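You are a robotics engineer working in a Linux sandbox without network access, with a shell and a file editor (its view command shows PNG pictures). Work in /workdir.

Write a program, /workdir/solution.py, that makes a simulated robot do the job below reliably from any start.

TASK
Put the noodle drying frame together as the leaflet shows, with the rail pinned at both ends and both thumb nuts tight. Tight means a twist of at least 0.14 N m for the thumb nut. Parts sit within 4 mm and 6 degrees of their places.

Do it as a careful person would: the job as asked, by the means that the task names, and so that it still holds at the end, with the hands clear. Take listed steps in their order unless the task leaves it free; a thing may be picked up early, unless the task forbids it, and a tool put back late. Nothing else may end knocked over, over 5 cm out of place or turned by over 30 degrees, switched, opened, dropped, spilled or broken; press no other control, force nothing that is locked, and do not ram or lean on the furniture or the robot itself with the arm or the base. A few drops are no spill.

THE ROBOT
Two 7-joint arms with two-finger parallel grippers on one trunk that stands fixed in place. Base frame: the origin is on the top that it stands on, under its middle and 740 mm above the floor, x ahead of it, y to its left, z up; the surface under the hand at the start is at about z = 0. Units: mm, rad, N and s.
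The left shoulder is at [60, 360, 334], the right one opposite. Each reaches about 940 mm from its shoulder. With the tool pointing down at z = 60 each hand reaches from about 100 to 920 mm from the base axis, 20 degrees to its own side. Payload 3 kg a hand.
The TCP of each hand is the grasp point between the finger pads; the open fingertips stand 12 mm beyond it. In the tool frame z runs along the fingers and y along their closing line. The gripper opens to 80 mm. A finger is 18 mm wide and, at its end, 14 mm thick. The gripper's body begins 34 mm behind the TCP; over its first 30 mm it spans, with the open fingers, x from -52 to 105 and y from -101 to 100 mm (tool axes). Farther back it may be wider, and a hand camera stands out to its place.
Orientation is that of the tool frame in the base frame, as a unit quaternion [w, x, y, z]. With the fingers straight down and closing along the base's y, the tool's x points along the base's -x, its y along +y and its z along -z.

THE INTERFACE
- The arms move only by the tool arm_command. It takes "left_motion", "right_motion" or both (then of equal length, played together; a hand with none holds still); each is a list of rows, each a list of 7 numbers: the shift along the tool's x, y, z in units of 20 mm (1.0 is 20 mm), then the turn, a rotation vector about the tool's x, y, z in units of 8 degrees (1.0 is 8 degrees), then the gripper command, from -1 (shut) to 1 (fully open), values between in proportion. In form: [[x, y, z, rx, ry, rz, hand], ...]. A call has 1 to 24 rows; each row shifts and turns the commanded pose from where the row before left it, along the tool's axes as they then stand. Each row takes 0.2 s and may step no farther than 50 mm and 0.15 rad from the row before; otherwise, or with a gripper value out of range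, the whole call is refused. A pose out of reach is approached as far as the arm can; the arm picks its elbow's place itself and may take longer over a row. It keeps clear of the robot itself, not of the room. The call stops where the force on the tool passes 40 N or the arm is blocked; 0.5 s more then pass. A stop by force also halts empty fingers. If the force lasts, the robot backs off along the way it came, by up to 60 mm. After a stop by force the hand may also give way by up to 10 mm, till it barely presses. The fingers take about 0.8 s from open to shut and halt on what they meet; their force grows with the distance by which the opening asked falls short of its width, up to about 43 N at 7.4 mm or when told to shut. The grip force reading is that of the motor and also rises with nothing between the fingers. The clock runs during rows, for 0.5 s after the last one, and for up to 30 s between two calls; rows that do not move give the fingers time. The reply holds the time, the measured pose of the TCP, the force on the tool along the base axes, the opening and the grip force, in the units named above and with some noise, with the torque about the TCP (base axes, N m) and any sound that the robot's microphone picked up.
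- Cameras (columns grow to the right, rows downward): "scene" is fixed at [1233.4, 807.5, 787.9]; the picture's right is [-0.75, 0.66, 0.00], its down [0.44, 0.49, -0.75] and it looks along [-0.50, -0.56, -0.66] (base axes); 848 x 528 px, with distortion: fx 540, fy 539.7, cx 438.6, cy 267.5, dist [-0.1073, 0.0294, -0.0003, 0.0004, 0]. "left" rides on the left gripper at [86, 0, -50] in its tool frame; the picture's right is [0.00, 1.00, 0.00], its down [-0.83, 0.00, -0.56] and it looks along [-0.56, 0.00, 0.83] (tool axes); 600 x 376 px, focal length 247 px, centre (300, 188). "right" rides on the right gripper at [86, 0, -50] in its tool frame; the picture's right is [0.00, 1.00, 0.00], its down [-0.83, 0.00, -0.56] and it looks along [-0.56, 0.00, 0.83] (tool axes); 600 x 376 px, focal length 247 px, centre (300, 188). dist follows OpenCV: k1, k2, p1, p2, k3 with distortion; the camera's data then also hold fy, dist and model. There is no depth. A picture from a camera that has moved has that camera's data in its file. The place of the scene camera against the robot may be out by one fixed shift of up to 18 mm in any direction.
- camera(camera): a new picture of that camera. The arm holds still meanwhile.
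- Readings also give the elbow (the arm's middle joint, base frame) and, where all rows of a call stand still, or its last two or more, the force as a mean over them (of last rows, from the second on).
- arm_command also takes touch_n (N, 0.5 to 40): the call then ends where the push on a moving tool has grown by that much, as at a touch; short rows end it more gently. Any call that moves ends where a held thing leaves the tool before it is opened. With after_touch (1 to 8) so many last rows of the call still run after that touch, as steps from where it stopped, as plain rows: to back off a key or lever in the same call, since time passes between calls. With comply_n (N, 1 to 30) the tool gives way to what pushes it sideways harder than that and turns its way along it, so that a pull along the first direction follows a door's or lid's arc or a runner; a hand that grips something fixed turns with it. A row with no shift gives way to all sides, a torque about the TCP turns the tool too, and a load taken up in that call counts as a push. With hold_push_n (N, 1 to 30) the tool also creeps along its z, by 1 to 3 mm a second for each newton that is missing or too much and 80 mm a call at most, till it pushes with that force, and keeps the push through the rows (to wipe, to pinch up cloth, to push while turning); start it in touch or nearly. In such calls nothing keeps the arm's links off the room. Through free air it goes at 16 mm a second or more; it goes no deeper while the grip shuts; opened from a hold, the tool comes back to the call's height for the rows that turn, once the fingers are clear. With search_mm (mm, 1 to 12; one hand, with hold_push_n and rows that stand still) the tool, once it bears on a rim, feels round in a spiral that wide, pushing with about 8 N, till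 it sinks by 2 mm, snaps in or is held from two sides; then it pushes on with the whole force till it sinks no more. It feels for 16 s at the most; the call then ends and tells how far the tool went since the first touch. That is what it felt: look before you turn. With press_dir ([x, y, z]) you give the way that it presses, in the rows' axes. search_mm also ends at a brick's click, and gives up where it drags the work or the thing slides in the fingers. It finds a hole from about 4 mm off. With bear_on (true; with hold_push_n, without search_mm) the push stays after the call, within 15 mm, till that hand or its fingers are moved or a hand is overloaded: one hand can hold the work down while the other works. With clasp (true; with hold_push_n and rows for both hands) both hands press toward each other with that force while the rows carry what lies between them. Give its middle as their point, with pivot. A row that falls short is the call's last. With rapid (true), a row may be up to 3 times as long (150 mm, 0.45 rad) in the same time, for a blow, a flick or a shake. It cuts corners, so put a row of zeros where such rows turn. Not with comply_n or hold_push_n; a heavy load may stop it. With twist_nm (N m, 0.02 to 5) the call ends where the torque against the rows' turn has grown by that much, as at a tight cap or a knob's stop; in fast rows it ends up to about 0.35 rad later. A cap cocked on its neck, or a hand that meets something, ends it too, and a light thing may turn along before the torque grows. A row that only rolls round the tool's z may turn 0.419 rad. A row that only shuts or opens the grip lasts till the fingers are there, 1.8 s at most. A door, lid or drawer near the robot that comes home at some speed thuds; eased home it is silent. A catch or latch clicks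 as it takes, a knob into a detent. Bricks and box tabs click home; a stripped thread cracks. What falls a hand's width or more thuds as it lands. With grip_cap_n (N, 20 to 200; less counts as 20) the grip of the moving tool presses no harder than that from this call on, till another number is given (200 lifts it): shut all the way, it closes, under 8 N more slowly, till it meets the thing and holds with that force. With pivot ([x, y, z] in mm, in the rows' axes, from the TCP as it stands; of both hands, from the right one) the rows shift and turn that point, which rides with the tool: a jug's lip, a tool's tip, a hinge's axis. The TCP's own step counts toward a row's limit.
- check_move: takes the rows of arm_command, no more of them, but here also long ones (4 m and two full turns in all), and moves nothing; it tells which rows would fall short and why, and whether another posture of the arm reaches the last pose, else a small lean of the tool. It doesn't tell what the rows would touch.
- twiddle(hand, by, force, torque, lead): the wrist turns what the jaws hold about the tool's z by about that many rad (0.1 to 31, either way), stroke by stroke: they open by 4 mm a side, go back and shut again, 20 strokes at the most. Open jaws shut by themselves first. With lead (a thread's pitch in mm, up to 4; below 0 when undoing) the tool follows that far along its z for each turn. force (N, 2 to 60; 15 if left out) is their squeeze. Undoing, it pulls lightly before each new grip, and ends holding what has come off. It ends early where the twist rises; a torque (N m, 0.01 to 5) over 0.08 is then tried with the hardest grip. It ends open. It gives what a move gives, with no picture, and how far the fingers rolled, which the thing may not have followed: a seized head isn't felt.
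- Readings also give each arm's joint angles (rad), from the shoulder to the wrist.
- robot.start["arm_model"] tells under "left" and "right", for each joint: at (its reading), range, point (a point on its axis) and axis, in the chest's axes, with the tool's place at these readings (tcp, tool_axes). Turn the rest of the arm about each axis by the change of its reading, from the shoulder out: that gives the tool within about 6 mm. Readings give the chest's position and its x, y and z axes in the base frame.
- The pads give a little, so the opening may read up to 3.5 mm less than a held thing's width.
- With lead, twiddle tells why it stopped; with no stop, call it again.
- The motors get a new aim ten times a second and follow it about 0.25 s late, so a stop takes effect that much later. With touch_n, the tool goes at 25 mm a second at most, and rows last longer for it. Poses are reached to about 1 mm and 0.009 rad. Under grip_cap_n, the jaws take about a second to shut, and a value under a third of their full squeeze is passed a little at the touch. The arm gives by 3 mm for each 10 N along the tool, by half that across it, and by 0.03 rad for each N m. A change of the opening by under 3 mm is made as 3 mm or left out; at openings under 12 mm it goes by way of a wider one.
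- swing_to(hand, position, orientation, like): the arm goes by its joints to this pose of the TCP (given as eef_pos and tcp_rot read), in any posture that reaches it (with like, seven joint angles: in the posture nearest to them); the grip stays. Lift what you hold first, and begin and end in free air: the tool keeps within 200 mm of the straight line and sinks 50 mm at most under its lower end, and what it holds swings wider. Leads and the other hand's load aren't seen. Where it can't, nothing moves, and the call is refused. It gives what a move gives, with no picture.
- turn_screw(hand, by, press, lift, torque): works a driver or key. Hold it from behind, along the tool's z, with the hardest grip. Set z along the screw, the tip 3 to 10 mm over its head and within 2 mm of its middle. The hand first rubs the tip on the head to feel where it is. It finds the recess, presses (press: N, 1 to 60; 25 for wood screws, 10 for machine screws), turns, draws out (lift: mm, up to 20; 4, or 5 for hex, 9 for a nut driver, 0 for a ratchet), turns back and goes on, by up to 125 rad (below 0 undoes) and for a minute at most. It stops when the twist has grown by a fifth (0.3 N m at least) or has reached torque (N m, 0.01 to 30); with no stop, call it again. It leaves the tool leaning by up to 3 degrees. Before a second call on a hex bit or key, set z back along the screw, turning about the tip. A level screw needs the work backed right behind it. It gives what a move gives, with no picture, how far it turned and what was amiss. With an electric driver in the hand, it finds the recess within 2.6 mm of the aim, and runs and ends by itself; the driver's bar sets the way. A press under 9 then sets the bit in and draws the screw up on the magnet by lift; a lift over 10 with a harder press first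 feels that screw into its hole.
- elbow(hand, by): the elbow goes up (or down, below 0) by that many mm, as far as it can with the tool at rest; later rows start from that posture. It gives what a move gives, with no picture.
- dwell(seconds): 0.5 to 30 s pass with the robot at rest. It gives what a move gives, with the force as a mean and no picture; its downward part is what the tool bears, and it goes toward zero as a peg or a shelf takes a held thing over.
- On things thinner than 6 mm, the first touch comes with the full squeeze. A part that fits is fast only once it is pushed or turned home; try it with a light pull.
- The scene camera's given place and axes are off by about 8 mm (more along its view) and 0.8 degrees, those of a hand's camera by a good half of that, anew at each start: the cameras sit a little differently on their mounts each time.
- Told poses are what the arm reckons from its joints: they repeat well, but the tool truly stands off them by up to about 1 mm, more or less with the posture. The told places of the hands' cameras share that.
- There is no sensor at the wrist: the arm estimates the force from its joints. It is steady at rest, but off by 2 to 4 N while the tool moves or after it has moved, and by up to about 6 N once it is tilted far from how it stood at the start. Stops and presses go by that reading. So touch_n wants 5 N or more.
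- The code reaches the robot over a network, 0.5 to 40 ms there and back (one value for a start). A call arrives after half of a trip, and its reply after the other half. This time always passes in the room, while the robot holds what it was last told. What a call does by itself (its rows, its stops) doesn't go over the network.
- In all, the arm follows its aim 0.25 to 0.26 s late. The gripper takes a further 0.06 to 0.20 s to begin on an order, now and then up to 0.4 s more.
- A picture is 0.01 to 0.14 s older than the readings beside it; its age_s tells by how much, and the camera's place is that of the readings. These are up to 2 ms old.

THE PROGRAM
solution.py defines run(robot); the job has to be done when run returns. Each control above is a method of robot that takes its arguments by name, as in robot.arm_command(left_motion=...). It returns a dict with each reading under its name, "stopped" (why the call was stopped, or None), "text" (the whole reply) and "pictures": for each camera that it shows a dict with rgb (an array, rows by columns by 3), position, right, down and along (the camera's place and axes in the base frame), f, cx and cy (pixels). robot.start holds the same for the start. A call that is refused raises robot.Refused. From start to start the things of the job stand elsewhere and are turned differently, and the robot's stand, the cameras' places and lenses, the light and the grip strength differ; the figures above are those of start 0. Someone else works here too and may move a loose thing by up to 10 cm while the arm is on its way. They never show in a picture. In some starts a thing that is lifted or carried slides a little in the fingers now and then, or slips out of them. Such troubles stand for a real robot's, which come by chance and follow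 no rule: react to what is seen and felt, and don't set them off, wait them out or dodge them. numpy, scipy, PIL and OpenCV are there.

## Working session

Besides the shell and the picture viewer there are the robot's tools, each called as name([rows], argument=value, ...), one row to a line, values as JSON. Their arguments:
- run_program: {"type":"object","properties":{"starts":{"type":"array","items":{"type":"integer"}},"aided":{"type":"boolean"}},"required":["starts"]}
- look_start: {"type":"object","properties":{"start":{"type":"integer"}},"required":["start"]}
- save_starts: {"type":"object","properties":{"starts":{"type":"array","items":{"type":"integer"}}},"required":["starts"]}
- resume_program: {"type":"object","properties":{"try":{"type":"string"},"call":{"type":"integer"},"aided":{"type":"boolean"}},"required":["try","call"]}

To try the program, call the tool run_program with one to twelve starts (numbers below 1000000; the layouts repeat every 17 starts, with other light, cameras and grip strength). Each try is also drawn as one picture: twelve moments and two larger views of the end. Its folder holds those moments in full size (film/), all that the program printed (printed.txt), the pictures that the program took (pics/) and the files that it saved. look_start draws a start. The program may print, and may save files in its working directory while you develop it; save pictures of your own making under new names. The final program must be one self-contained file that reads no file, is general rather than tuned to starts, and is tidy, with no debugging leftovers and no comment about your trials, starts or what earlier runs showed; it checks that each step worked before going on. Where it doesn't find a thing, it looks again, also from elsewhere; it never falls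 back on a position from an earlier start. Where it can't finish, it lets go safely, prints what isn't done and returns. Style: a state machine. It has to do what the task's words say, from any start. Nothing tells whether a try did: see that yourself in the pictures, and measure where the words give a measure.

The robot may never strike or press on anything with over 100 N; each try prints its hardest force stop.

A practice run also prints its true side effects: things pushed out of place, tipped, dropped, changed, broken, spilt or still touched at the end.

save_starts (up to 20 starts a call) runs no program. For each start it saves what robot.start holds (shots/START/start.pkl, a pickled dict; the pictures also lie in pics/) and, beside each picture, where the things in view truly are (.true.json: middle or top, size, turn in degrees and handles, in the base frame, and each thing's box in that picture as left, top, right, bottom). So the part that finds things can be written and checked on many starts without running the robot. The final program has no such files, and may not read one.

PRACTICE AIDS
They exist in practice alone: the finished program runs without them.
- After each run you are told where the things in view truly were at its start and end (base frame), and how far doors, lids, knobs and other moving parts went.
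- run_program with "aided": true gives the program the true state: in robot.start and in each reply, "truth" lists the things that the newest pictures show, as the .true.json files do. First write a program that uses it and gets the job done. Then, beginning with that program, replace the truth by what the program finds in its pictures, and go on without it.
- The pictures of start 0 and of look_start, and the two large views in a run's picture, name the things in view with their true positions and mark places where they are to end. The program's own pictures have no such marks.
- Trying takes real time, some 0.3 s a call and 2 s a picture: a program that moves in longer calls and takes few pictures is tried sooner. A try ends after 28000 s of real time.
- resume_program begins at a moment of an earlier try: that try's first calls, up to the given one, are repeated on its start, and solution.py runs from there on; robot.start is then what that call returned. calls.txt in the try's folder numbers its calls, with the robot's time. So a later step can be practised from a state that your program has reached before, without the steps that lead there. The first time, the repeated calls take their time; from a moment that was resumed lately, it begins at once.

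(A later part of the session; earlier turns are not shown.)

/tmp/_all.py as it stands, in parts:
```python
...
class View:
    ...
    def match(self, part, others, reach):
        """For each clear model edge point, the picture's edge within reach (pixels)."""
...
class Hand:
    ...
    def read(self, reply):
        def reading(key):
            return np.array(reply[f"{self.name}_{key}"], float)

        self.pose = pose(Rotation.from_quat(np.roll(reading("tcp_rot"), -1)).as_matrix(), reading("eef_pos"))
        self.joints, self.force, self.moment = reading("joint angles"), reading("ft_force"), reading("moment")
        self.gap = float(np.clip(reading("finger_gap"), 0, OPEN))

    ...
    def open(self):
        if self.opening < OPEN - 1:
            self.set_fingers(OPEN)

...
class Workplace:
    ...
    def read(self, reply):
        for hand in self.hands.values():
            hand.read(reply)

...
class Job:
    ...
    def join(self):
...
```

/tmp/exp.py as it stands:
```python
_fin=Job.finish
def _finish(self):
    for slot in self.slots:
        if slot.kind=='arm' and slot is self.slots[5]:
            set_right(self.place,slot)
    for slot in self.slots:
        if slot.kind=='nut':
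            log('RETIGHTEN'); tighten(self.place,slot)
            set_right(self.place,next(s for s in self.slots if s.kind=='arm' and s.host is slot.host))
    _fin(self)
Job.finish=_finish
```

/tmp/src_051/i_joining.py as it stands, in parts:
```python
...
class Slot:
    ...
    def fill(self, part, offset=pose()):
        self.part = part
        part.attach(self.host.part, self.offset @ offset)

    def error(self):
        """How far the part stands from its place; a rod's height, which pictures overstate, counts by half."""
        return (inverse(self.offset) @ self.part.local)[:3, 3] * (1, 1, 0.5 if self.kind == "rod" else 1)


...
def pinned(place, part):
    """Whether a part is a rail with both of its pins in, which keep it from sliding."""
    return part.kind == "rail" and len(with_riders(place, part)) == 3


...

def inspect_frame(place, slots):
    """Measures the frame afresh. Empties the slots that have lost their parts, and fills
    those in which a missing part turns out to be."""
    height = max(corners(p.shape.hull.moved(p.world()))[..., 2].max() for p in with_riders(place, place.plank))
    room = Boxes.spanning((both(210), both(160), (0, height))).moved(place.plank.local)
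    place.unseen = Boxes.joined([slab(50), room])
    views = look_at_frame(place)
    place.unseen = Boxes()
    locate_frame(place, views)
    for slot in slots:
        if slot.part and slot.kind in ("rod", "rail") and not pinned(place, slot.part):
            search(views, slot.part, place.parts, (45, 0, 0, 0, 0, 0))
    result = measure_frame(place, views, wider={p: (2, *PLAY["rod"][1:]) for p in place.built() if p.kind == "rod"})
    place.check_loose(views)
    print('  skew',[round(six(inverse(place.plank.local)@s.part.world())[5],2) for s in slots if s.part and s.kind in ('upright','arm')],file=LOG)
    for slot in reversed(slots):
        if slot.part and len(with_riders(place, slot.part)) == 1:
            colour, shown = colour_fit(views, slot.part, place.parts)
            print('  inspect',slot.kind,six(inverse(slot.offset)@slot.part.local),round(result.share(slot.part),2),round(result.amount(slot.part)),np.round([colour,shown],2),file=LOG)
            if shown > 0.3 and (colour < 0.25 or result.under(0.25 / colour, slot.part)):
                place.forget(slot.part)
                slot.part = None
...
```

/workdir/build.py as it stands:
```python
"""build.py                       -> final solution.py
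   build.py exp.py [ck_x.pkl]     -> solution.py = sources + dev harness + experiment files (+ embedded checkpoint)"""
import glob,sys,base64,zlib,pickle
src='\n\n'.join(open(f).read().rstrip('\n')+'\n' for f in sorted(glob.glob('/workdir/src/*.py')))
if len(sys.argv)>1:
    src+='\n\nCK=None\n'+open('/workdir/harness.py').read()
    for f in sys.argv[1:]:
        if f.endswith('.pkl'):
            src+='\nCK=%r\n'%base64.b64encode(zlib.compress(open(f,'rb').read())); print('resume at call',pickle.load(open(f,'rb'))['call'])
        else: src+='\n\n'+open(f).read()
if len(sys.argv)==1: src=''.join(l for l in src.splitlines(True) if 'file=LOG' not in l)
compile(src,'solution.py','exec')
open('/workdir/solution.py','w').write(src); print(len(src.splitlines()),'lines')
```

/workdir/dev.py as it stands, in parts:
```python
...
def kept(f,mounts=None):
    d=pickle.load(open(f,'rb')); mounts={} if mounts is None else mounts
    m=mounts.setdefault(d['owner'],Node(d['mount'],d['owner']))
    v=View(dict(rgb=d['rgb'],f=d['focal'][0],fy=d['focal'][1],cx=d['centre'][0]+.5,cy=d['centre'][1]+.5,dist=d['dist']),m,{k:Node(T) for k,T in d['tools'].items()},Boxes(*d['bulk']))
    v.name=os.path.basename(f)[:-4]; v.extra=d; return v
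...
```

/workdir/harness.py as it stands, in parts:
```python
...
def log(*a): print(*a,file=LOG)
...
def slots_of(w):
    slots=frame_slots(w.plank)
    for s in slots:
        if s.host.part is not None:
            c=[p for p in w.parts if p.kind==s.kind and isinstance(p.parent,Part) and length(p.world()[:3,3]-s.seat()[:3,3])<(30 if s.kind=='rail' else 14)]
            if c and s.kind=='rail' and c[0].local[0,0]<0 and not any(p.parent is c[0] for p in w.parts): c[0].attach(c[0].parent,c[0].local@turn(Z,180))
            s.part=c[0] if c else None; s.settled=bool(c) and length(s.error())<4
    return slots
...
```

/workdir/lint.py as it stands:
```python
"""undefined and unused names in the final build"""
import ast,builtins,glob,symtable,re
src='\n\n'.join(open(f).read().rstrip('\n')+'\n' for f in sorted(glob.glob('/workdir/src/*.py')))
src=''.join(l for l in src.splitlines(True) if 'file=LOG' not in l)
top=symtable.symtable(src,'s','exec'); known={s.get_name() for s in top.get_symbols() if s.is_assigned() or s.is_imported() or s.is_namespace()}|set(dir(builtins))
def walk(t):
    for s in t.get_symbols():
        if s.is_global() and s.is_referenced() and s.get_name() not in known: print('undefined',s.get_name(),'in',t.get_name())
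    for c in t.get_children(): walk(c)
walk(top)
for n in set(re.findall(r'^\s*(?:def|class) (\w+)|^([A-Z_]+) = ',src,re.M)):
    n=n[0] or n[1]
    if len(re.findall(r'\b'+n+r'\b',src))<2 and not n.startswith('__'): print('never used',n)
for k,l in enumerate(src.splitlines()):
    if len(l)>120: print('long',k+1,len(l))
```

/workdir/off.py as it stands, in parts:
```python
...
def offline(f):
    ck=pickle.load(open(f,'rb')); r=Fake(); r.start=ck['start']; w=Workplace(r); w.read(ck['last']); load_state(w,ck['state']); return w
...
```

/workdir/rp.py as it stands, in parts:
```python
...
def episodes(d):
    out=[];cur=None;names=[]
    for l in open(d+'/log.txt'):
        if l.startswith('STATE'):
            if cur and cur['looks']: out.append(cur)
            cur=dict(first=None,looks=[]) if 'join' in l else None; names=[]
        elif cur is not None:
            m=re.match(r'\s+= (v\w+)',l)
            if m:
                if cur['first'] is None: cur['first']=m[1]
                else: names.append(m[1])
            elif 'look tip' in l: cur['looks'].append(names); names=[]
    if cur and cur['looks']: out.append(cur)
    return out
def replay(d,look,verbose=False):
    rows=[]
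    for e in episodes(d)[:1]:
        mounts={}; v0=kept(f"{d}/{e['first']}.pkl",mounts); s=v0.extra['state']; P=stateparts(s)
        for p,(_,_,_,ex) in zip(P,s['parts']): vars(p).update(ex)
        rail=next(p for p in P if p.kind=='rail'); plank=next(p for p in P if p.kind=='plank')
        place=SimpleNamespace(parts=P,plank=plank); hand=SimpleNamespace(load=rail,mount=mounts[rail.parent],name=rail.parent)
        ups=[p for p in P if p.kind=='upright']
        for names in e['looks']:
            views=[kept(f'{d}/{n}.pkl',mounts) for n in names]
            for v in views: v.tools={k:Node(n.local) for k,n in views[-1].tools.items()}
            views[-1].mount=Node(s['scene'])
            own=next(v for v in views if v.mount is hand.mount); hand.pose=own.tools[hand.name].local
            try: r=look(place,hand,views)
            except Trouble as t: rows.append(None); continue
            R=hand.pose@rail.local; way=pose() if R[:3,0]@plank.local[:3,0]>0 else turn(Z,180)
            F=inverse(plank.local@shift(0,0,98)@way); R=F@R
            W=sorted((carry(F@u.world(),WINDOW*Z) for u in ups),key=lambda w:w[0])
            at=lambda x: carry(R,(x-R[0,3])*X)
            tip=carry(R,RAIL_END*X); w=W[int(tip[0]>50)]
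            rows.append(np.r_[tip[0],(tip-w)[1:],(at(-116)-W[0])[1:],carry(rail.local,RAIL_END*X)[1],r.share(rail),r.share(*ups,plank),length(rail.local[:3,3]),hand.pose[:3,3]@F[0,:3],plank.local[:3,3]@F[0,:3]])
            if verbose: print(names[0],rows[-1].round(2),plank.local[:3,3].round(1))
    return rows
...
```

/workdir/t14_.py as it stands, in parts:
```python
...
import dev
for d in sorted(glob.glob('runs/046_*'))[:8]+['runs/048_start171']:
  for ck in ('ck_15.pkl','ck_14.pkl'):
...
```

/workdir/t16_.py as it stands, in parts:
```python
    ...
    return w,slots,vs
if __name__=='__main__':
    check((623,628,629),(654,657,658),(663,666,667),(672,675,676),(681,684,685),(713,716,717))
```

run_program(starts=[1032,1014], aided=true)

```text
start 1032: the program ran to its end; ended at 1211 s after 648 calls; force stops 0; side effects: none; picture: runs/052_start1032/film.png
truly, at the start (base frame, mm): frame plank middle [573.0, 166.0, 14.0], turned -102.0 degrees; frame upright middle [693.0, 375.0, 8.0], turned 9.0 degrees; notched arm middle [702.0, 519.0, 11.0], turned 88.0 degrees; locking pin middle [777.0, 228.0, 24.0], turned -174.0 degrees; frame upright middle [690.0, 448.0, 8.0], turned 3.0 degrees; notched arm middle [701.0, 713.0, 11.0], turned 139.0 degrees; locking pin middle [856.0, 272.0, 26.0], turned -103.0 degrees; frame rail middle [712.0, 152.0, 10.0], turned 98.0 degrees; drying rod middle [711.0, -284.0, 16.0], turned -161.0 degrees; drying rod middle [698.0, -247.0, 16.0], turned -161.0 degrees; drying rod middle [683.0, -205.0, 16.0], turned -161.0 degrees; drying rod middle [670.0, -165.0, 16.0], turned -161.0 degrees; drying rod middle [656.0, -125.0, 16.0], turned -161.0 degrees; drying rod middle [643.0, -86.0,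 16.0], turned -161.0 degrees; thumb nut middle [825.0, 0.0, 8.0], turned -94.0 degrees; thumb nut middle [778.0, 141.0, 8.0], turned -17.0 degrees
truly, at the end (base frame, mm): frame plank middle [574.0, 166.0, 14.0], turned -102.0 degrees; frame upright middle [599.0, 278.0, 118.0], turned -102.0 degrees; notched arm middle [550.0, 53.0, 209.0], turned 78.0 degrees; locking pin middle [546.0, 34.0, 101.0], turned 3.0 degrees; frame upright middle [550.0, 53.0, 118.0], turned -102.0 degrees; notched arm middle [599.0, 279.0, 209.0], turned 78.0 degrees; locking pin middle [603.0, 295.0, 101.0], turned -154.0 degrees; frame rail middle [574.0, 164.0, 97.0], turned 78.0 degrees; drying rod middle [544.0, 173.0, 217.0], turned -102.0 degrees; drying rod middle [515.0, 179.0, 217.0], turned -102.0 degrees; drying rod middle [606.0, 160.0, 217.0], turned -102.0 degrees; drying rod middle [484.0, 186.0, 217.0], turned -102.0 degrees; drying rod middle [665.0, 146.0, 217.0], turned 78.0 degrees; drying rod middle [635.0, 152.0, 217.0], turned -102.0 degrees; thumb nut middle [550.0, 53.0, 228.0], turned 148.0 degrees; thumb nut middle [599.0, 278.0, 228.0], turned -5.0 degrees
Trouble: no hand can get at the rod in the frame.
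The frame is together.

start 1014: the program ran to its end; ended at 1522 s after 819 calls; force stops 0; side effects: none; picture: runs/052_start1014/film.png
truly, at the start (base frame, mm): frame plank middle [647.0, 83.0, 14.0], turned -86.0 degrees; frame upright middle [642.0, 308.0, 8.0], turned 0.0 degrees; notched arm middle [753.0, 458.0, 11.0], turned -89.0 degrees; locking pin middle [849.0, 233.0, 26.0], turned 106.0 degrees; frame upright middle [757.0, 394.0, 8.0], turned 3.0 degrees; notched arm middle [669.0, 616.0, 11.0], turned 43.0 degrees; locking pin middle [787.0, 290.0, 24.0], turned -64.0 degrees; frame rail middle [750.0, 100.0, 10.0], turned 90.0 degrees; drying rod middle [718.0, -365.0, 16.0], turned -168.0 degrees; drying rod middle [709.0, -326.0, 16.0], turned -168.0 degrees; drying rod middle [700.0, -283.0, 16.0], turned -168.0 degrees; drying rod middle [691.0, -242.0, 16.0], turned -168.0 degrees; drying rod middle [682.0, -201.0, 16.0], turned -168.0 degrees; drying rod middle [673.0, -160.0, 16.0], turned -168.0 degrees; thumb nut middle [840.0, -12.0, 8.0], turned 130.0 degrees; thumb nut middle [792.0, 96.0, 8.0], turned 104.0 degrees
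truly, at the end (base frame, mm): frame plank middle [647.0, 83.0, 14.0], turned -86.0 degrees; frame upright middle [639.0, 198.0, 118.0], turned -86.0 degrees; notched arm middle [656.0, -31.0, 209.0], turned -86.0 degrees; locking pin middle [656.0, -49.0, 101.0], turned 59.0 degrees; frame upright middle [655.0, -31.0, 118.0], turned 93.0 degrees; notched arm middle [639.0, 198.0, 209.0], turned -86.0 degrees; locking pin middle [638.0, 218.0, 101.0], turned -75.0 degrees; frame rail middle [648.0, 84.0, 97.0], turned 94.0 degrees; drying rod middle [709.0, 88.0, 217.0], turned -86.0 degrees; drying rod middle [680.0, 87.0, 217.0], turned -86.0 degrees; drying rod middle [616.0, 82.0, 217.0], turned -86.0 degrees; drying rod middle [586.0, 81.0, 217.0], turned -86.0 degrees; drying rod middle [556.0, 77.0, 217.0], turned -86.0 degrees; drying rod middle [740.0, 89.0, 217.0], turned -86.0 degrees; thumb nut middle [639.0, 198.0, 228.0], turned -108.0 degrees; thumb nut middle [655.0, -31.0, 228.0], turned 81.0 degrees
Trouble: the pin does not go in.
Trouble: the pin does not go in.
The frame is together.
```

```bash
cd /workdir && cp solution_12tries.bak solution.py; grep -n "inspect rod\|ASTRAY\|TROUBLE\|seated rod\|REACH rod\|JUDGE\|inspect rail" runs/052_start1032/log.txt | cut -c1-170; echo; grep -n "ASTRAY\|TROUBLE\|JUDGE\|inspect rail\|inspect pin" runs/052_start1014/log.txt | cut -c1-200; ls runs/052_start1032 | grep ck
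```

```text
910:seated rod [ 0.    0.05  1.3   0.   -0.24 -0.03] host [574.99 165.34  -0.28  -0.01  -0.    77.69]
957:seated rod [-0.   -0.25  1.24  0.    0.27 -0.16] host [573.64 164.92   0.88  -0.    -0.01  77.48]
1000:seated rod [ 0.   -0.21  1.42  0.    0.29 -0.06] host [573.85 164.78   0.68  -0.01   0.    77.56]
1043:seated rod [0.   0.1  0.9  0.   0.16 0.05] host [573.81 164.34   0.76  -0.01   0.    77.56]
1087:seated rod [ 0.    0.22  0.36  0.   -0.    0.04] host [573.64 164.26   0.68  -0.01   0.    77.56]
1133:seated rod [-0.   -0.72  1.18  0.    0.32  0.03] host [573.59 165.2    0.15  -0.03  -0.01  77.54]
1153:  inspect rod [ 1.68  0.42  0.45 -0.   -0.16 -0.13] 0.92 294 [0.96 1.  ]
1154:  inspect rod [ 1.78  1.42 -0.49  0.    0.27  0.57] 0.74 214 [0.93 1.  ]
1155:  inspect rod [ 1.5   3.36 -0.34 -0.    0.09 -0.44] 0.56 154 [0.81 0.99]
1156:  inspect rod [ 0.66  0.16  0.54  0.    0.17 -0.12] 0.89 247 [0.94 0.99]
1157:  inspect rod [-0.59 -0.03  0.9   0.    0.12 -0.13] 0.88 257 [0.94 1.  ]
1158:  inspect rod [-0.35 -0.79  0.64  0.    0.08 -0.04] 0.82 237 [0.96 1.  ]
1165:ASTRAY rod [ 1.5   3.36 -0.17]
1166:ASTRAY rod [ 1.78  1.42 -0.25]
1169:TROUBLE no hand can get at the rod in the frame
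1191:  inspect rod [ 0.96  1.01 -0.2   0.   -0.16 -0.04] 0.94 284 [0.96 0.98]
1192:  inspect rod [ 0.37  0.65 -0.05 -0.   -0.28  0.  ] 0.96 275 [0.95 0.99]
1193:  inspect rod [ 0.25  1.25  0.31 -0.    0.06 -0.72] 0.56 158 [0.94 1.  ]
1194:  inspect rod [ 0.26 -0.2  -0.98 -0.   -0.38  0.05] 0.92 250 [0.94 0.99]
1195:  inspect rod [-1.76 -0.04  0.93  0.    0.17 -0.08] 0.86 248 [0.95 1.  ]
1196:  inspect rod [-1.02 -0.85  0.71  0.    0.16 -0.05] 0.89 257 [0.96 1.  ]
1218:REACH rod left 1.51 [0.37 0.75 0.35] [   0.04   -0.      7.5  -179.99   -0.      0.45]
1232:seated rod [ 0.   -0.24  0.82 -0.   -0.48 -0.05] host [575.49 164.76   0.21   0.01  -0.01  77.57]
1248:  inspect rod [ 0.69  1.02 -0.5   0.   -0.12 -0.09] 0.93 267 [0.95 0.96]
1249:  inspect rod [ 0.54 -0.32 -0.07 -0.   -0.53 -0.18] 0.95 264 [0.95 0.95]
1250:  inspect rod [ 1.24 -0.79  1.64 -0.    0.21  0.01] 0.97 274 [0.96 0.99]
1251:  inspect rod [ 0.6   0.05 -1.36 -0.   -0.15  0.03] 0.98 279 [0.94 0.96]
1252:  inspect rod [-0.95 -0.71 -1.8  -0.    0.05 -0.07] 0.98 305 [0.89 0.92]
1253:  inspect rod [-0.38 -0.6   0.98  0.    0.16 -0.07] 0.96 290 [0.87 1.  ]
1268:JUDGE upright 1.8 0.7 | rail 2.1 | pin 2.4 1.1 | arm 1.0 0.5 | nut 1.7 0.5 | rod 0.9 1.7 1.4 1.0 1.2 1.3 t 1211.3 yaw [0, 0] [0] [0, 0] [0, 0, 0, 0, 0, 0]

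694:TROUBLE the pin does not go in
717:  inspect pin [-0.1  -0.1   0.02  0.15 -0.13  0.  ] 0.76 4 [0.93 0.7 ]
822:TROUBLE the pin does not go in
845:  inspect pin [-0.05 -0.04  0.01  0.06 -0.1  -0.  ] 1.0 5 [0.93 0.7 ]
1572:  inspect pin [-0.04 -0.04 -0.01  0.06 -0.07 -0.  ] 0.7 5 [0.88 0.7 ]
1573:  inspect pin [ 0.09  0.11  0.01 -0.15  0.12  0.  ] 1.0 5 [0.8 0.7]
1583:JUDGE upright 0.9 1.8 | rail 1.5 | pin 1.5 1.8 | arm 0.7 1.9 | nut 0.7 1.7 | rod 0.9 2.5 1.6 2.1 0.7 1.3 t 1521.6 yaw [0, -1] [0] [0, 0] [0, 0, 0, 0, 0, 0]
ck_00.pkl
ck_01.pkl
ck_02.pkl
ck_03.pkl
ck_04.pkl
ck_05.pkl
ck_06.pkl
ck_07.pkl
ck_08.pkl
ck_09.pkl
ck_10.pkl
ck_11.pkl
ck_12.pkl
ck_13.pkl
ck_14.pkl
ck_15.pkl
```

```bash
cd /workdir && python3 - <<'E'
p='/workdir/src/i_joining.py'; s=open(p).read()
old='''    for slot in slots:
        if slot.part and slot.kind in ("rod", "rail") and not pinned(place, slot.part):
'''
new='''    for slot in slots:
        if slot.part and slot.kind == "rod":
            slot.fill(slot.part)
        if slot.part and slot.kind in ("rod", "rail") and not pinned(place, slot.part):
'''
assert old in s
s=s.replace(old,new)
old='''    """Measures the frame afresh. Empties the slots that have lost their parts, and fills
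    those in which a missing part turns out to be."""'''
new='''    """Measures the frame afresh, each rod from the middle of its notches. Empties the slots
    that have lost their parts, and fills those in which a missing part turns out to be."""'''
assert old in s
open(p,'w').write(s.replace(old,new))
E
grep -n "def kept" -A14 dev.py; grep -n "def stateparts" -A8 dev.py; sed -n 1138,1152p runs/052_start1032/log.txt | cut -c1-120
cat > t17_.py <<'E'
from off import *
import dev,re,io,contextlib
from multiprocessing import Pool
dev.six=six; dev.shares=shares
src=open('/tmp/src_051/i_joining.py').read(); a=src.index('def inspect_frame')
exec(src[a:].replace('def inspect_frame','def old_inspect'),vars(dev))
def job(d):
    L=open(d+'/log.txt').read().split('\n')
    ck=[k for k,l in enumerate(L) if l.startswith('CHECKPOINT 15')]
    if not ck: return ''
    names=[]
    for l in L[ck[0]:]:
        m=re.match(r'\s+= (v\w+)',l)
        if m: names.append(m[1])
        if 'inspect rod' in l: break
    if len(names)!=3: return d+' skipped'
    out=[d[5:]]
    for f in (dev.old_inspect,dev.inspect_frame):
        w=offline(d+'/ck_15.pkl'); slots=slots_of(w); mounts={}
        vs=[kept(f'{d}/{n}.pkl',mounts) for n in names]
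        for v in vs: v.table_colour=w.table_colours[v.mount.parent or 'scene']
        dev.look_at_frame=lambda place: vs; dev.LOG=buf=io.StringIO()
        f(w,slots)
        sh=[float(l.split(']')[1].split()[0]) for l in buf.getvalue().split('\n') if 'inspect rod' in l][::-1]
        out.append('  '+' '.join('%4.1f,%4.1f/%.2f'%(*s.error()[:2],h) if s.part else 'None' for s,h in zip([s for s in slots if s.kind=='rod'],sh)))
    return '\n'.join(out)
if __name__=='__main__':
    ds=sorted(glob.glob('runs/052_*'))+sorted(glob.glob('runs/046_*'))+sorted(glob.glob('runs/048_*'))[:6]
    with Pool(2) as p:
        for r in p.imap(job,ds): print(r,flush=True)
E
time timeout 280 python3 t17_.py
```

```text
41:def kept(f,mounts=None):
42-    d=pickle.load(open(f,'rb')); mounts={} if mounts is None else mounts
43-    m=mounts.setdefault(d['owner'],Node(d['mount'],d['owner']))
44-    v=View(dict(rgb=d['rgb'],f=d['focal'][0],fy=d['focal'][1],cx=d['centre'][0]+.5,cy=d['centre'][1]+.5,dist=d['dist']),m,{k:Node(T) for k,T in d['tools'].items()},Boxes(*d['bulk']))
45-    v.name=os.path.basename(f)[:-4]; v.extra=d; return v
46-def fitin(im,w=540):
47-    return cv2.resize(im,(w,int(w*im.shape[0]/im.shape[1])),interpolation=cv2.INTER_AREA)
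48-def stateparts(s):
49-    P=[Part(k,T) for k,T,_,_ in s['parts']]
50-    for p,(_,_,par,ex) in zip(P,s['parts']): p.parent=P[par] if isinstance(par,int) else par
51-    return P
52-def withstate(f):
53-    v=kept(f); s=v.extra['state']; v.table_colour=s['colours'].get(v.mount.parent or 'scene'); return v,stateparts(s)
48:def stateparts(s):
49-    P=[Part(k,T) for k,T,_,_ in s['parts']]
50-    for p,(_,_,par,ex) in zip(P,s['parts']): p.parent=P[par] if isinstance(par,int) else par
51-    return P
52-def withstate(f):
53-    v=kept(f); s=v.extra['state']; v.table_colour=s['colours'].get(v.mount.parent or 'scene'); return v,stateparts(s)
  SWING from [0.367, 0.459, 0.206, 1.435, 0.335, 1.299, -0.288] like [ 0.27  0.36  0.12  1.63  0.7   1.47 -0.01] to [579
#596 t=1139.7 swing r [579.5, -13.1, 346.5] F[0.9, -2.8, -3.6] gap 79.7 {'dq': 0.064} 
#597 camera right
   = v173r
#598 t=1141.3 swing r [541.0, 34.6, 295.0] F[0.4, -1.9, -0.8] gap 79.7 {'dq': 0.006} 
#599 t=1142.8 swing r [528.3, 91.3, 281.2] F[-0.3, -2.5, 0.9] gap 79.7 {'dq': 0.006} 
#600 t=1144.2 swing r [521.5, 170.8, 306.3] F[0.2, 0.8, 1.5] gap 79.7 {'dq': 0.028} 
#601 t=1145.7 swing r [500.0, 263.7, 370.8] F[-1.5, 1.2, 0.4] gap 79.7 {'dq': 0.049} 
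#602 camera right
   = v174r
#603 camera scene
   = v175s
LOCATE [573.59 165.2    0.15  -0.03  -0.01  77.54] [(np.float64(0.69), [573.11, 164.61, 77.84]), (np.float64(0.69), [573
  fit plank 0.97/217 upright 0.94/63,0.95/68 rail 0.93/131 arm 0.93/261,0.90/190 rod 0.92/319,0.74/289,0.88/291,0.82/288
  skew [np.float64(-0.13), np.float64(-0.21), np.float64(-0.37), np.float64(-0.21)]
052_start1014
  -0.7,-0.7/0.89  0.6,-0.2/0.96  1.0,-0.3/0.97 -0.3, 0.3/0.97  1.4, 0.1/0.98 -1.1,-0.1/0.90
  -0.6,-0.6/0.89  0.7,-0.2/0.96  1.1,-0.3/0.96 -0.4, 0.3/0.97  1.3, 0.1/0.97 -1.2,-0.1/0.90
052_start1032
  -0.2,-0.9/0.82 -0.5,-0.1/0.88  0.7, 0.1/0.89  1.6, 2.8/0.60  2.0, 3.2/0.48  0.7, 0.3/0.92
  -0.7, 0.3/0.70 -0.6,-1.0/0.92  0.8,-0.3/0.96  1.7,-0.2/0.92  1.8, 0.4/0.95  0.8, 0.5/0.93
046_start138
   0.8,-0.2/0.85  0.2,-0.1/0.95  1.8, 0.0/0.96  1.0, 0.4/0.96  0.9, 0.7/0.88 -0.2, 0.8/0.91
   0.8,-0.3/0.84  0.3,-0.1/0.95  1.9, 0.0/0.96  1.0, 0.6/0.96  0.9, 1.0/0.88 -0.2, 1.1/0.88
046_start139
   1.5, 0.1/0.99  0.9,-0.0/0.98  0.2, 0.2/0.96  0.9, 0.1/0.97  0.1, 0.1/0.95 -0.5,-0.0/0.94
   1.4, 0.1/0.98  0.7,-0.0/0.98  0.1, 0.2/0.96  1.0, 0.1/0.98  0.1, 0.0/0.95 -0.5,-0.0/0.94
046_start140
  -1.0,-0.1/0.97  2.3, 0.4/0.98  3.5, 0.4/0.97  2.1, 0.5/0.92  2.3, 0.9/0.88  2.9, 1.0/0.94
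  -0.9,-0.1/0.97  2.4, 0.3/0.98  3.6, 0.4/0.97  2.1, 0.5/0.93  2.4, 0.8/0.88  3.0, 1.1/0.93
046_start141
   0.3, 0.1/0.99  2.2, 0.7/0.97 -0.3,-0.0/0.92  0.7, 0.3/0.96 -0.8, 0.3/0.97  0.3, 0.2/0.97
   0.3, 0.1/0.99  2.2, 0.8/0.97 -0.3,-0.0/0.92  0.7, 0.3/0.96 -0.8, 0.3/0.97  0.3, 0.2/0.97

046_start143
   1.2,-0.3/0.94  0.0, 0.1/0.98  0.6,-0.3/0.99  1.5, 0.0/0.97  0.4, 0.6/0.94  1.6, 0.6/0.93
   0.4,-0.3/0.94 -0.0, 0.1/0.98  0.6,-0.3/0.99  1.5,-0.0/0.97  0.3, 0.6/0.94  1.6, 0.6/0.93
046_start144
  -1.9,-0.2/0.90 -0.7,-0.5/0.90  0.0,-0.1/0.96 -1.3, 0.2/0.96 -0.1, 0.7/0.97  0.1, 1.3/0.98
  -1.9,-0.2/0.90 -0.7,-0.5/0.89  0.0,-0.1/0.96 -1.3, 0.2/0.96 -0.1, 0.7/0.97  0.1, 1.3/0.98
046_start145
  -0.3,-0.7/0.90 -0.5,-0.3/0.93 -0.0, 0.1/0.97  0.4, 0.2/0.98  1.1, 0.1/0.98  1.9,-0.1/0.98
  -0.4,-0.7/0.90 -0.5,-0.3/0.93 -0.1, 0.1/0.97  0.3, 0.2/0.98  1.0, 0.1/0.98  1.8,-0.1/0.98
046_start146
   4.2,-0.0/0.99  5.6, 0.5/0.98 -0.4, 0.7/0.97  3.8, 0.6/0.98  2.0, 1.1/0.97  1.7, 1.4/0.96
   4.2,-0.1/0.99  5.6, 0.5/0.98 -0.4, 0.6/0.97  3.8, 0.6/0.98  2.0, 1.1/0.96  1.9,-0.4/0.68
046_start147
  -0.2, 0.4/0.93  0.4, 0.0/0.97 -1.9, 0.4/0.99 -0.7, 0.1/0.93  1.7, 0.9/0.93  0.7, 0.8/0.91
  -0.3, 0.4/0.93  0.9, 0.0/0.97 -1.9, 0.4/0.99 -0.7, 0.1/0.94  1.6, 0.9/0.93  0.1, 0.8/0.92
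046_start148
  -0.1,-0.1/0.97  0.4,-0.2/0.96  1.0, 0.2/0.98 -0.5, 0.6/0.99 -0.4, 0.7/0.97  1.5, 0.7/0.94
   0.1,-0.2/0.96  0.5,-0.3/0.96  1.3, 0.2/0.98 -0.3, 0.7/0.99 -0.3, 0.9/0.97  1.6, 1.0/0.94
046_start149
  -0.4,-0.2/0.89  1.1, 0.4/0.96  1.0, 0.3/0.98  0.5, 0.5/0.98  0.3, 0.9/0.90 -1.1, 0.7/0.89
  -0.2,-0.2/0.89  1.3, 0.4/0.95  1.2, 0.2/0.98  0.4, 0.6/0.96  0.5, 0.9/0.90 -1.5, 0.7/0.89
runs/048_start162 skipped
048_start163
  -0.7,-0.3/0.92  0.6,-0.5/0.88  1.6,-0.4/0.94  3.0, 0.1/0.94  0.7, 0.2/0.97 -0.3, 0.9/0.99
  -0.6,-0.3/0.92  0.6,-0.5/0.89  1.5,-0.4/0.94  3.0, 0.0/0.94  0.8, 0.2/0.97 -1.1, 0.9/0.98



048_start167
   0.3,-0.3/0.91  1.6, 0.2/0.97  1.5, 0.3/0.97  0.8, 0.4/0.92  0.5, 0.8/0.83  0.4, 1.2/0.80
   0.3,-0.3/0.92  1.6, 0.1/0.97  1.6, 0.3/0.97  0.8, 0.4/0.92  0.6, 0.8/0.83 -0.2, 1.2/0.82
real	1m9.924s
user	2m14.841s
sys	0m0.923s
```

```bash
cd /workdir && python3 build.py && python3 lint.py; md5sum solution.py; cp -r src /tmp/src_053; cp solution.py /tmp/solution_053.py; diff solution.py solution_12tries.bak
```

```text
2800 lines
2fffc7f0d78d0d67e246dcaf32d508a7  solution.py
2625,2626c2625,2626
<     """Measures the frame afresh, each rod from the middle of its notches. Empties the slots
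<     that have lost their parts, and fills those in which a missing part turns out to be."""
---
>     """Measures the frame afresh. Empties the slots that have lost their parts, and fills
>     those in which a missing part turns out to be."""
2634,2635d2633
<         if slot.part and slot.kind == "rod":
<             slot.fill(slot.part)
```

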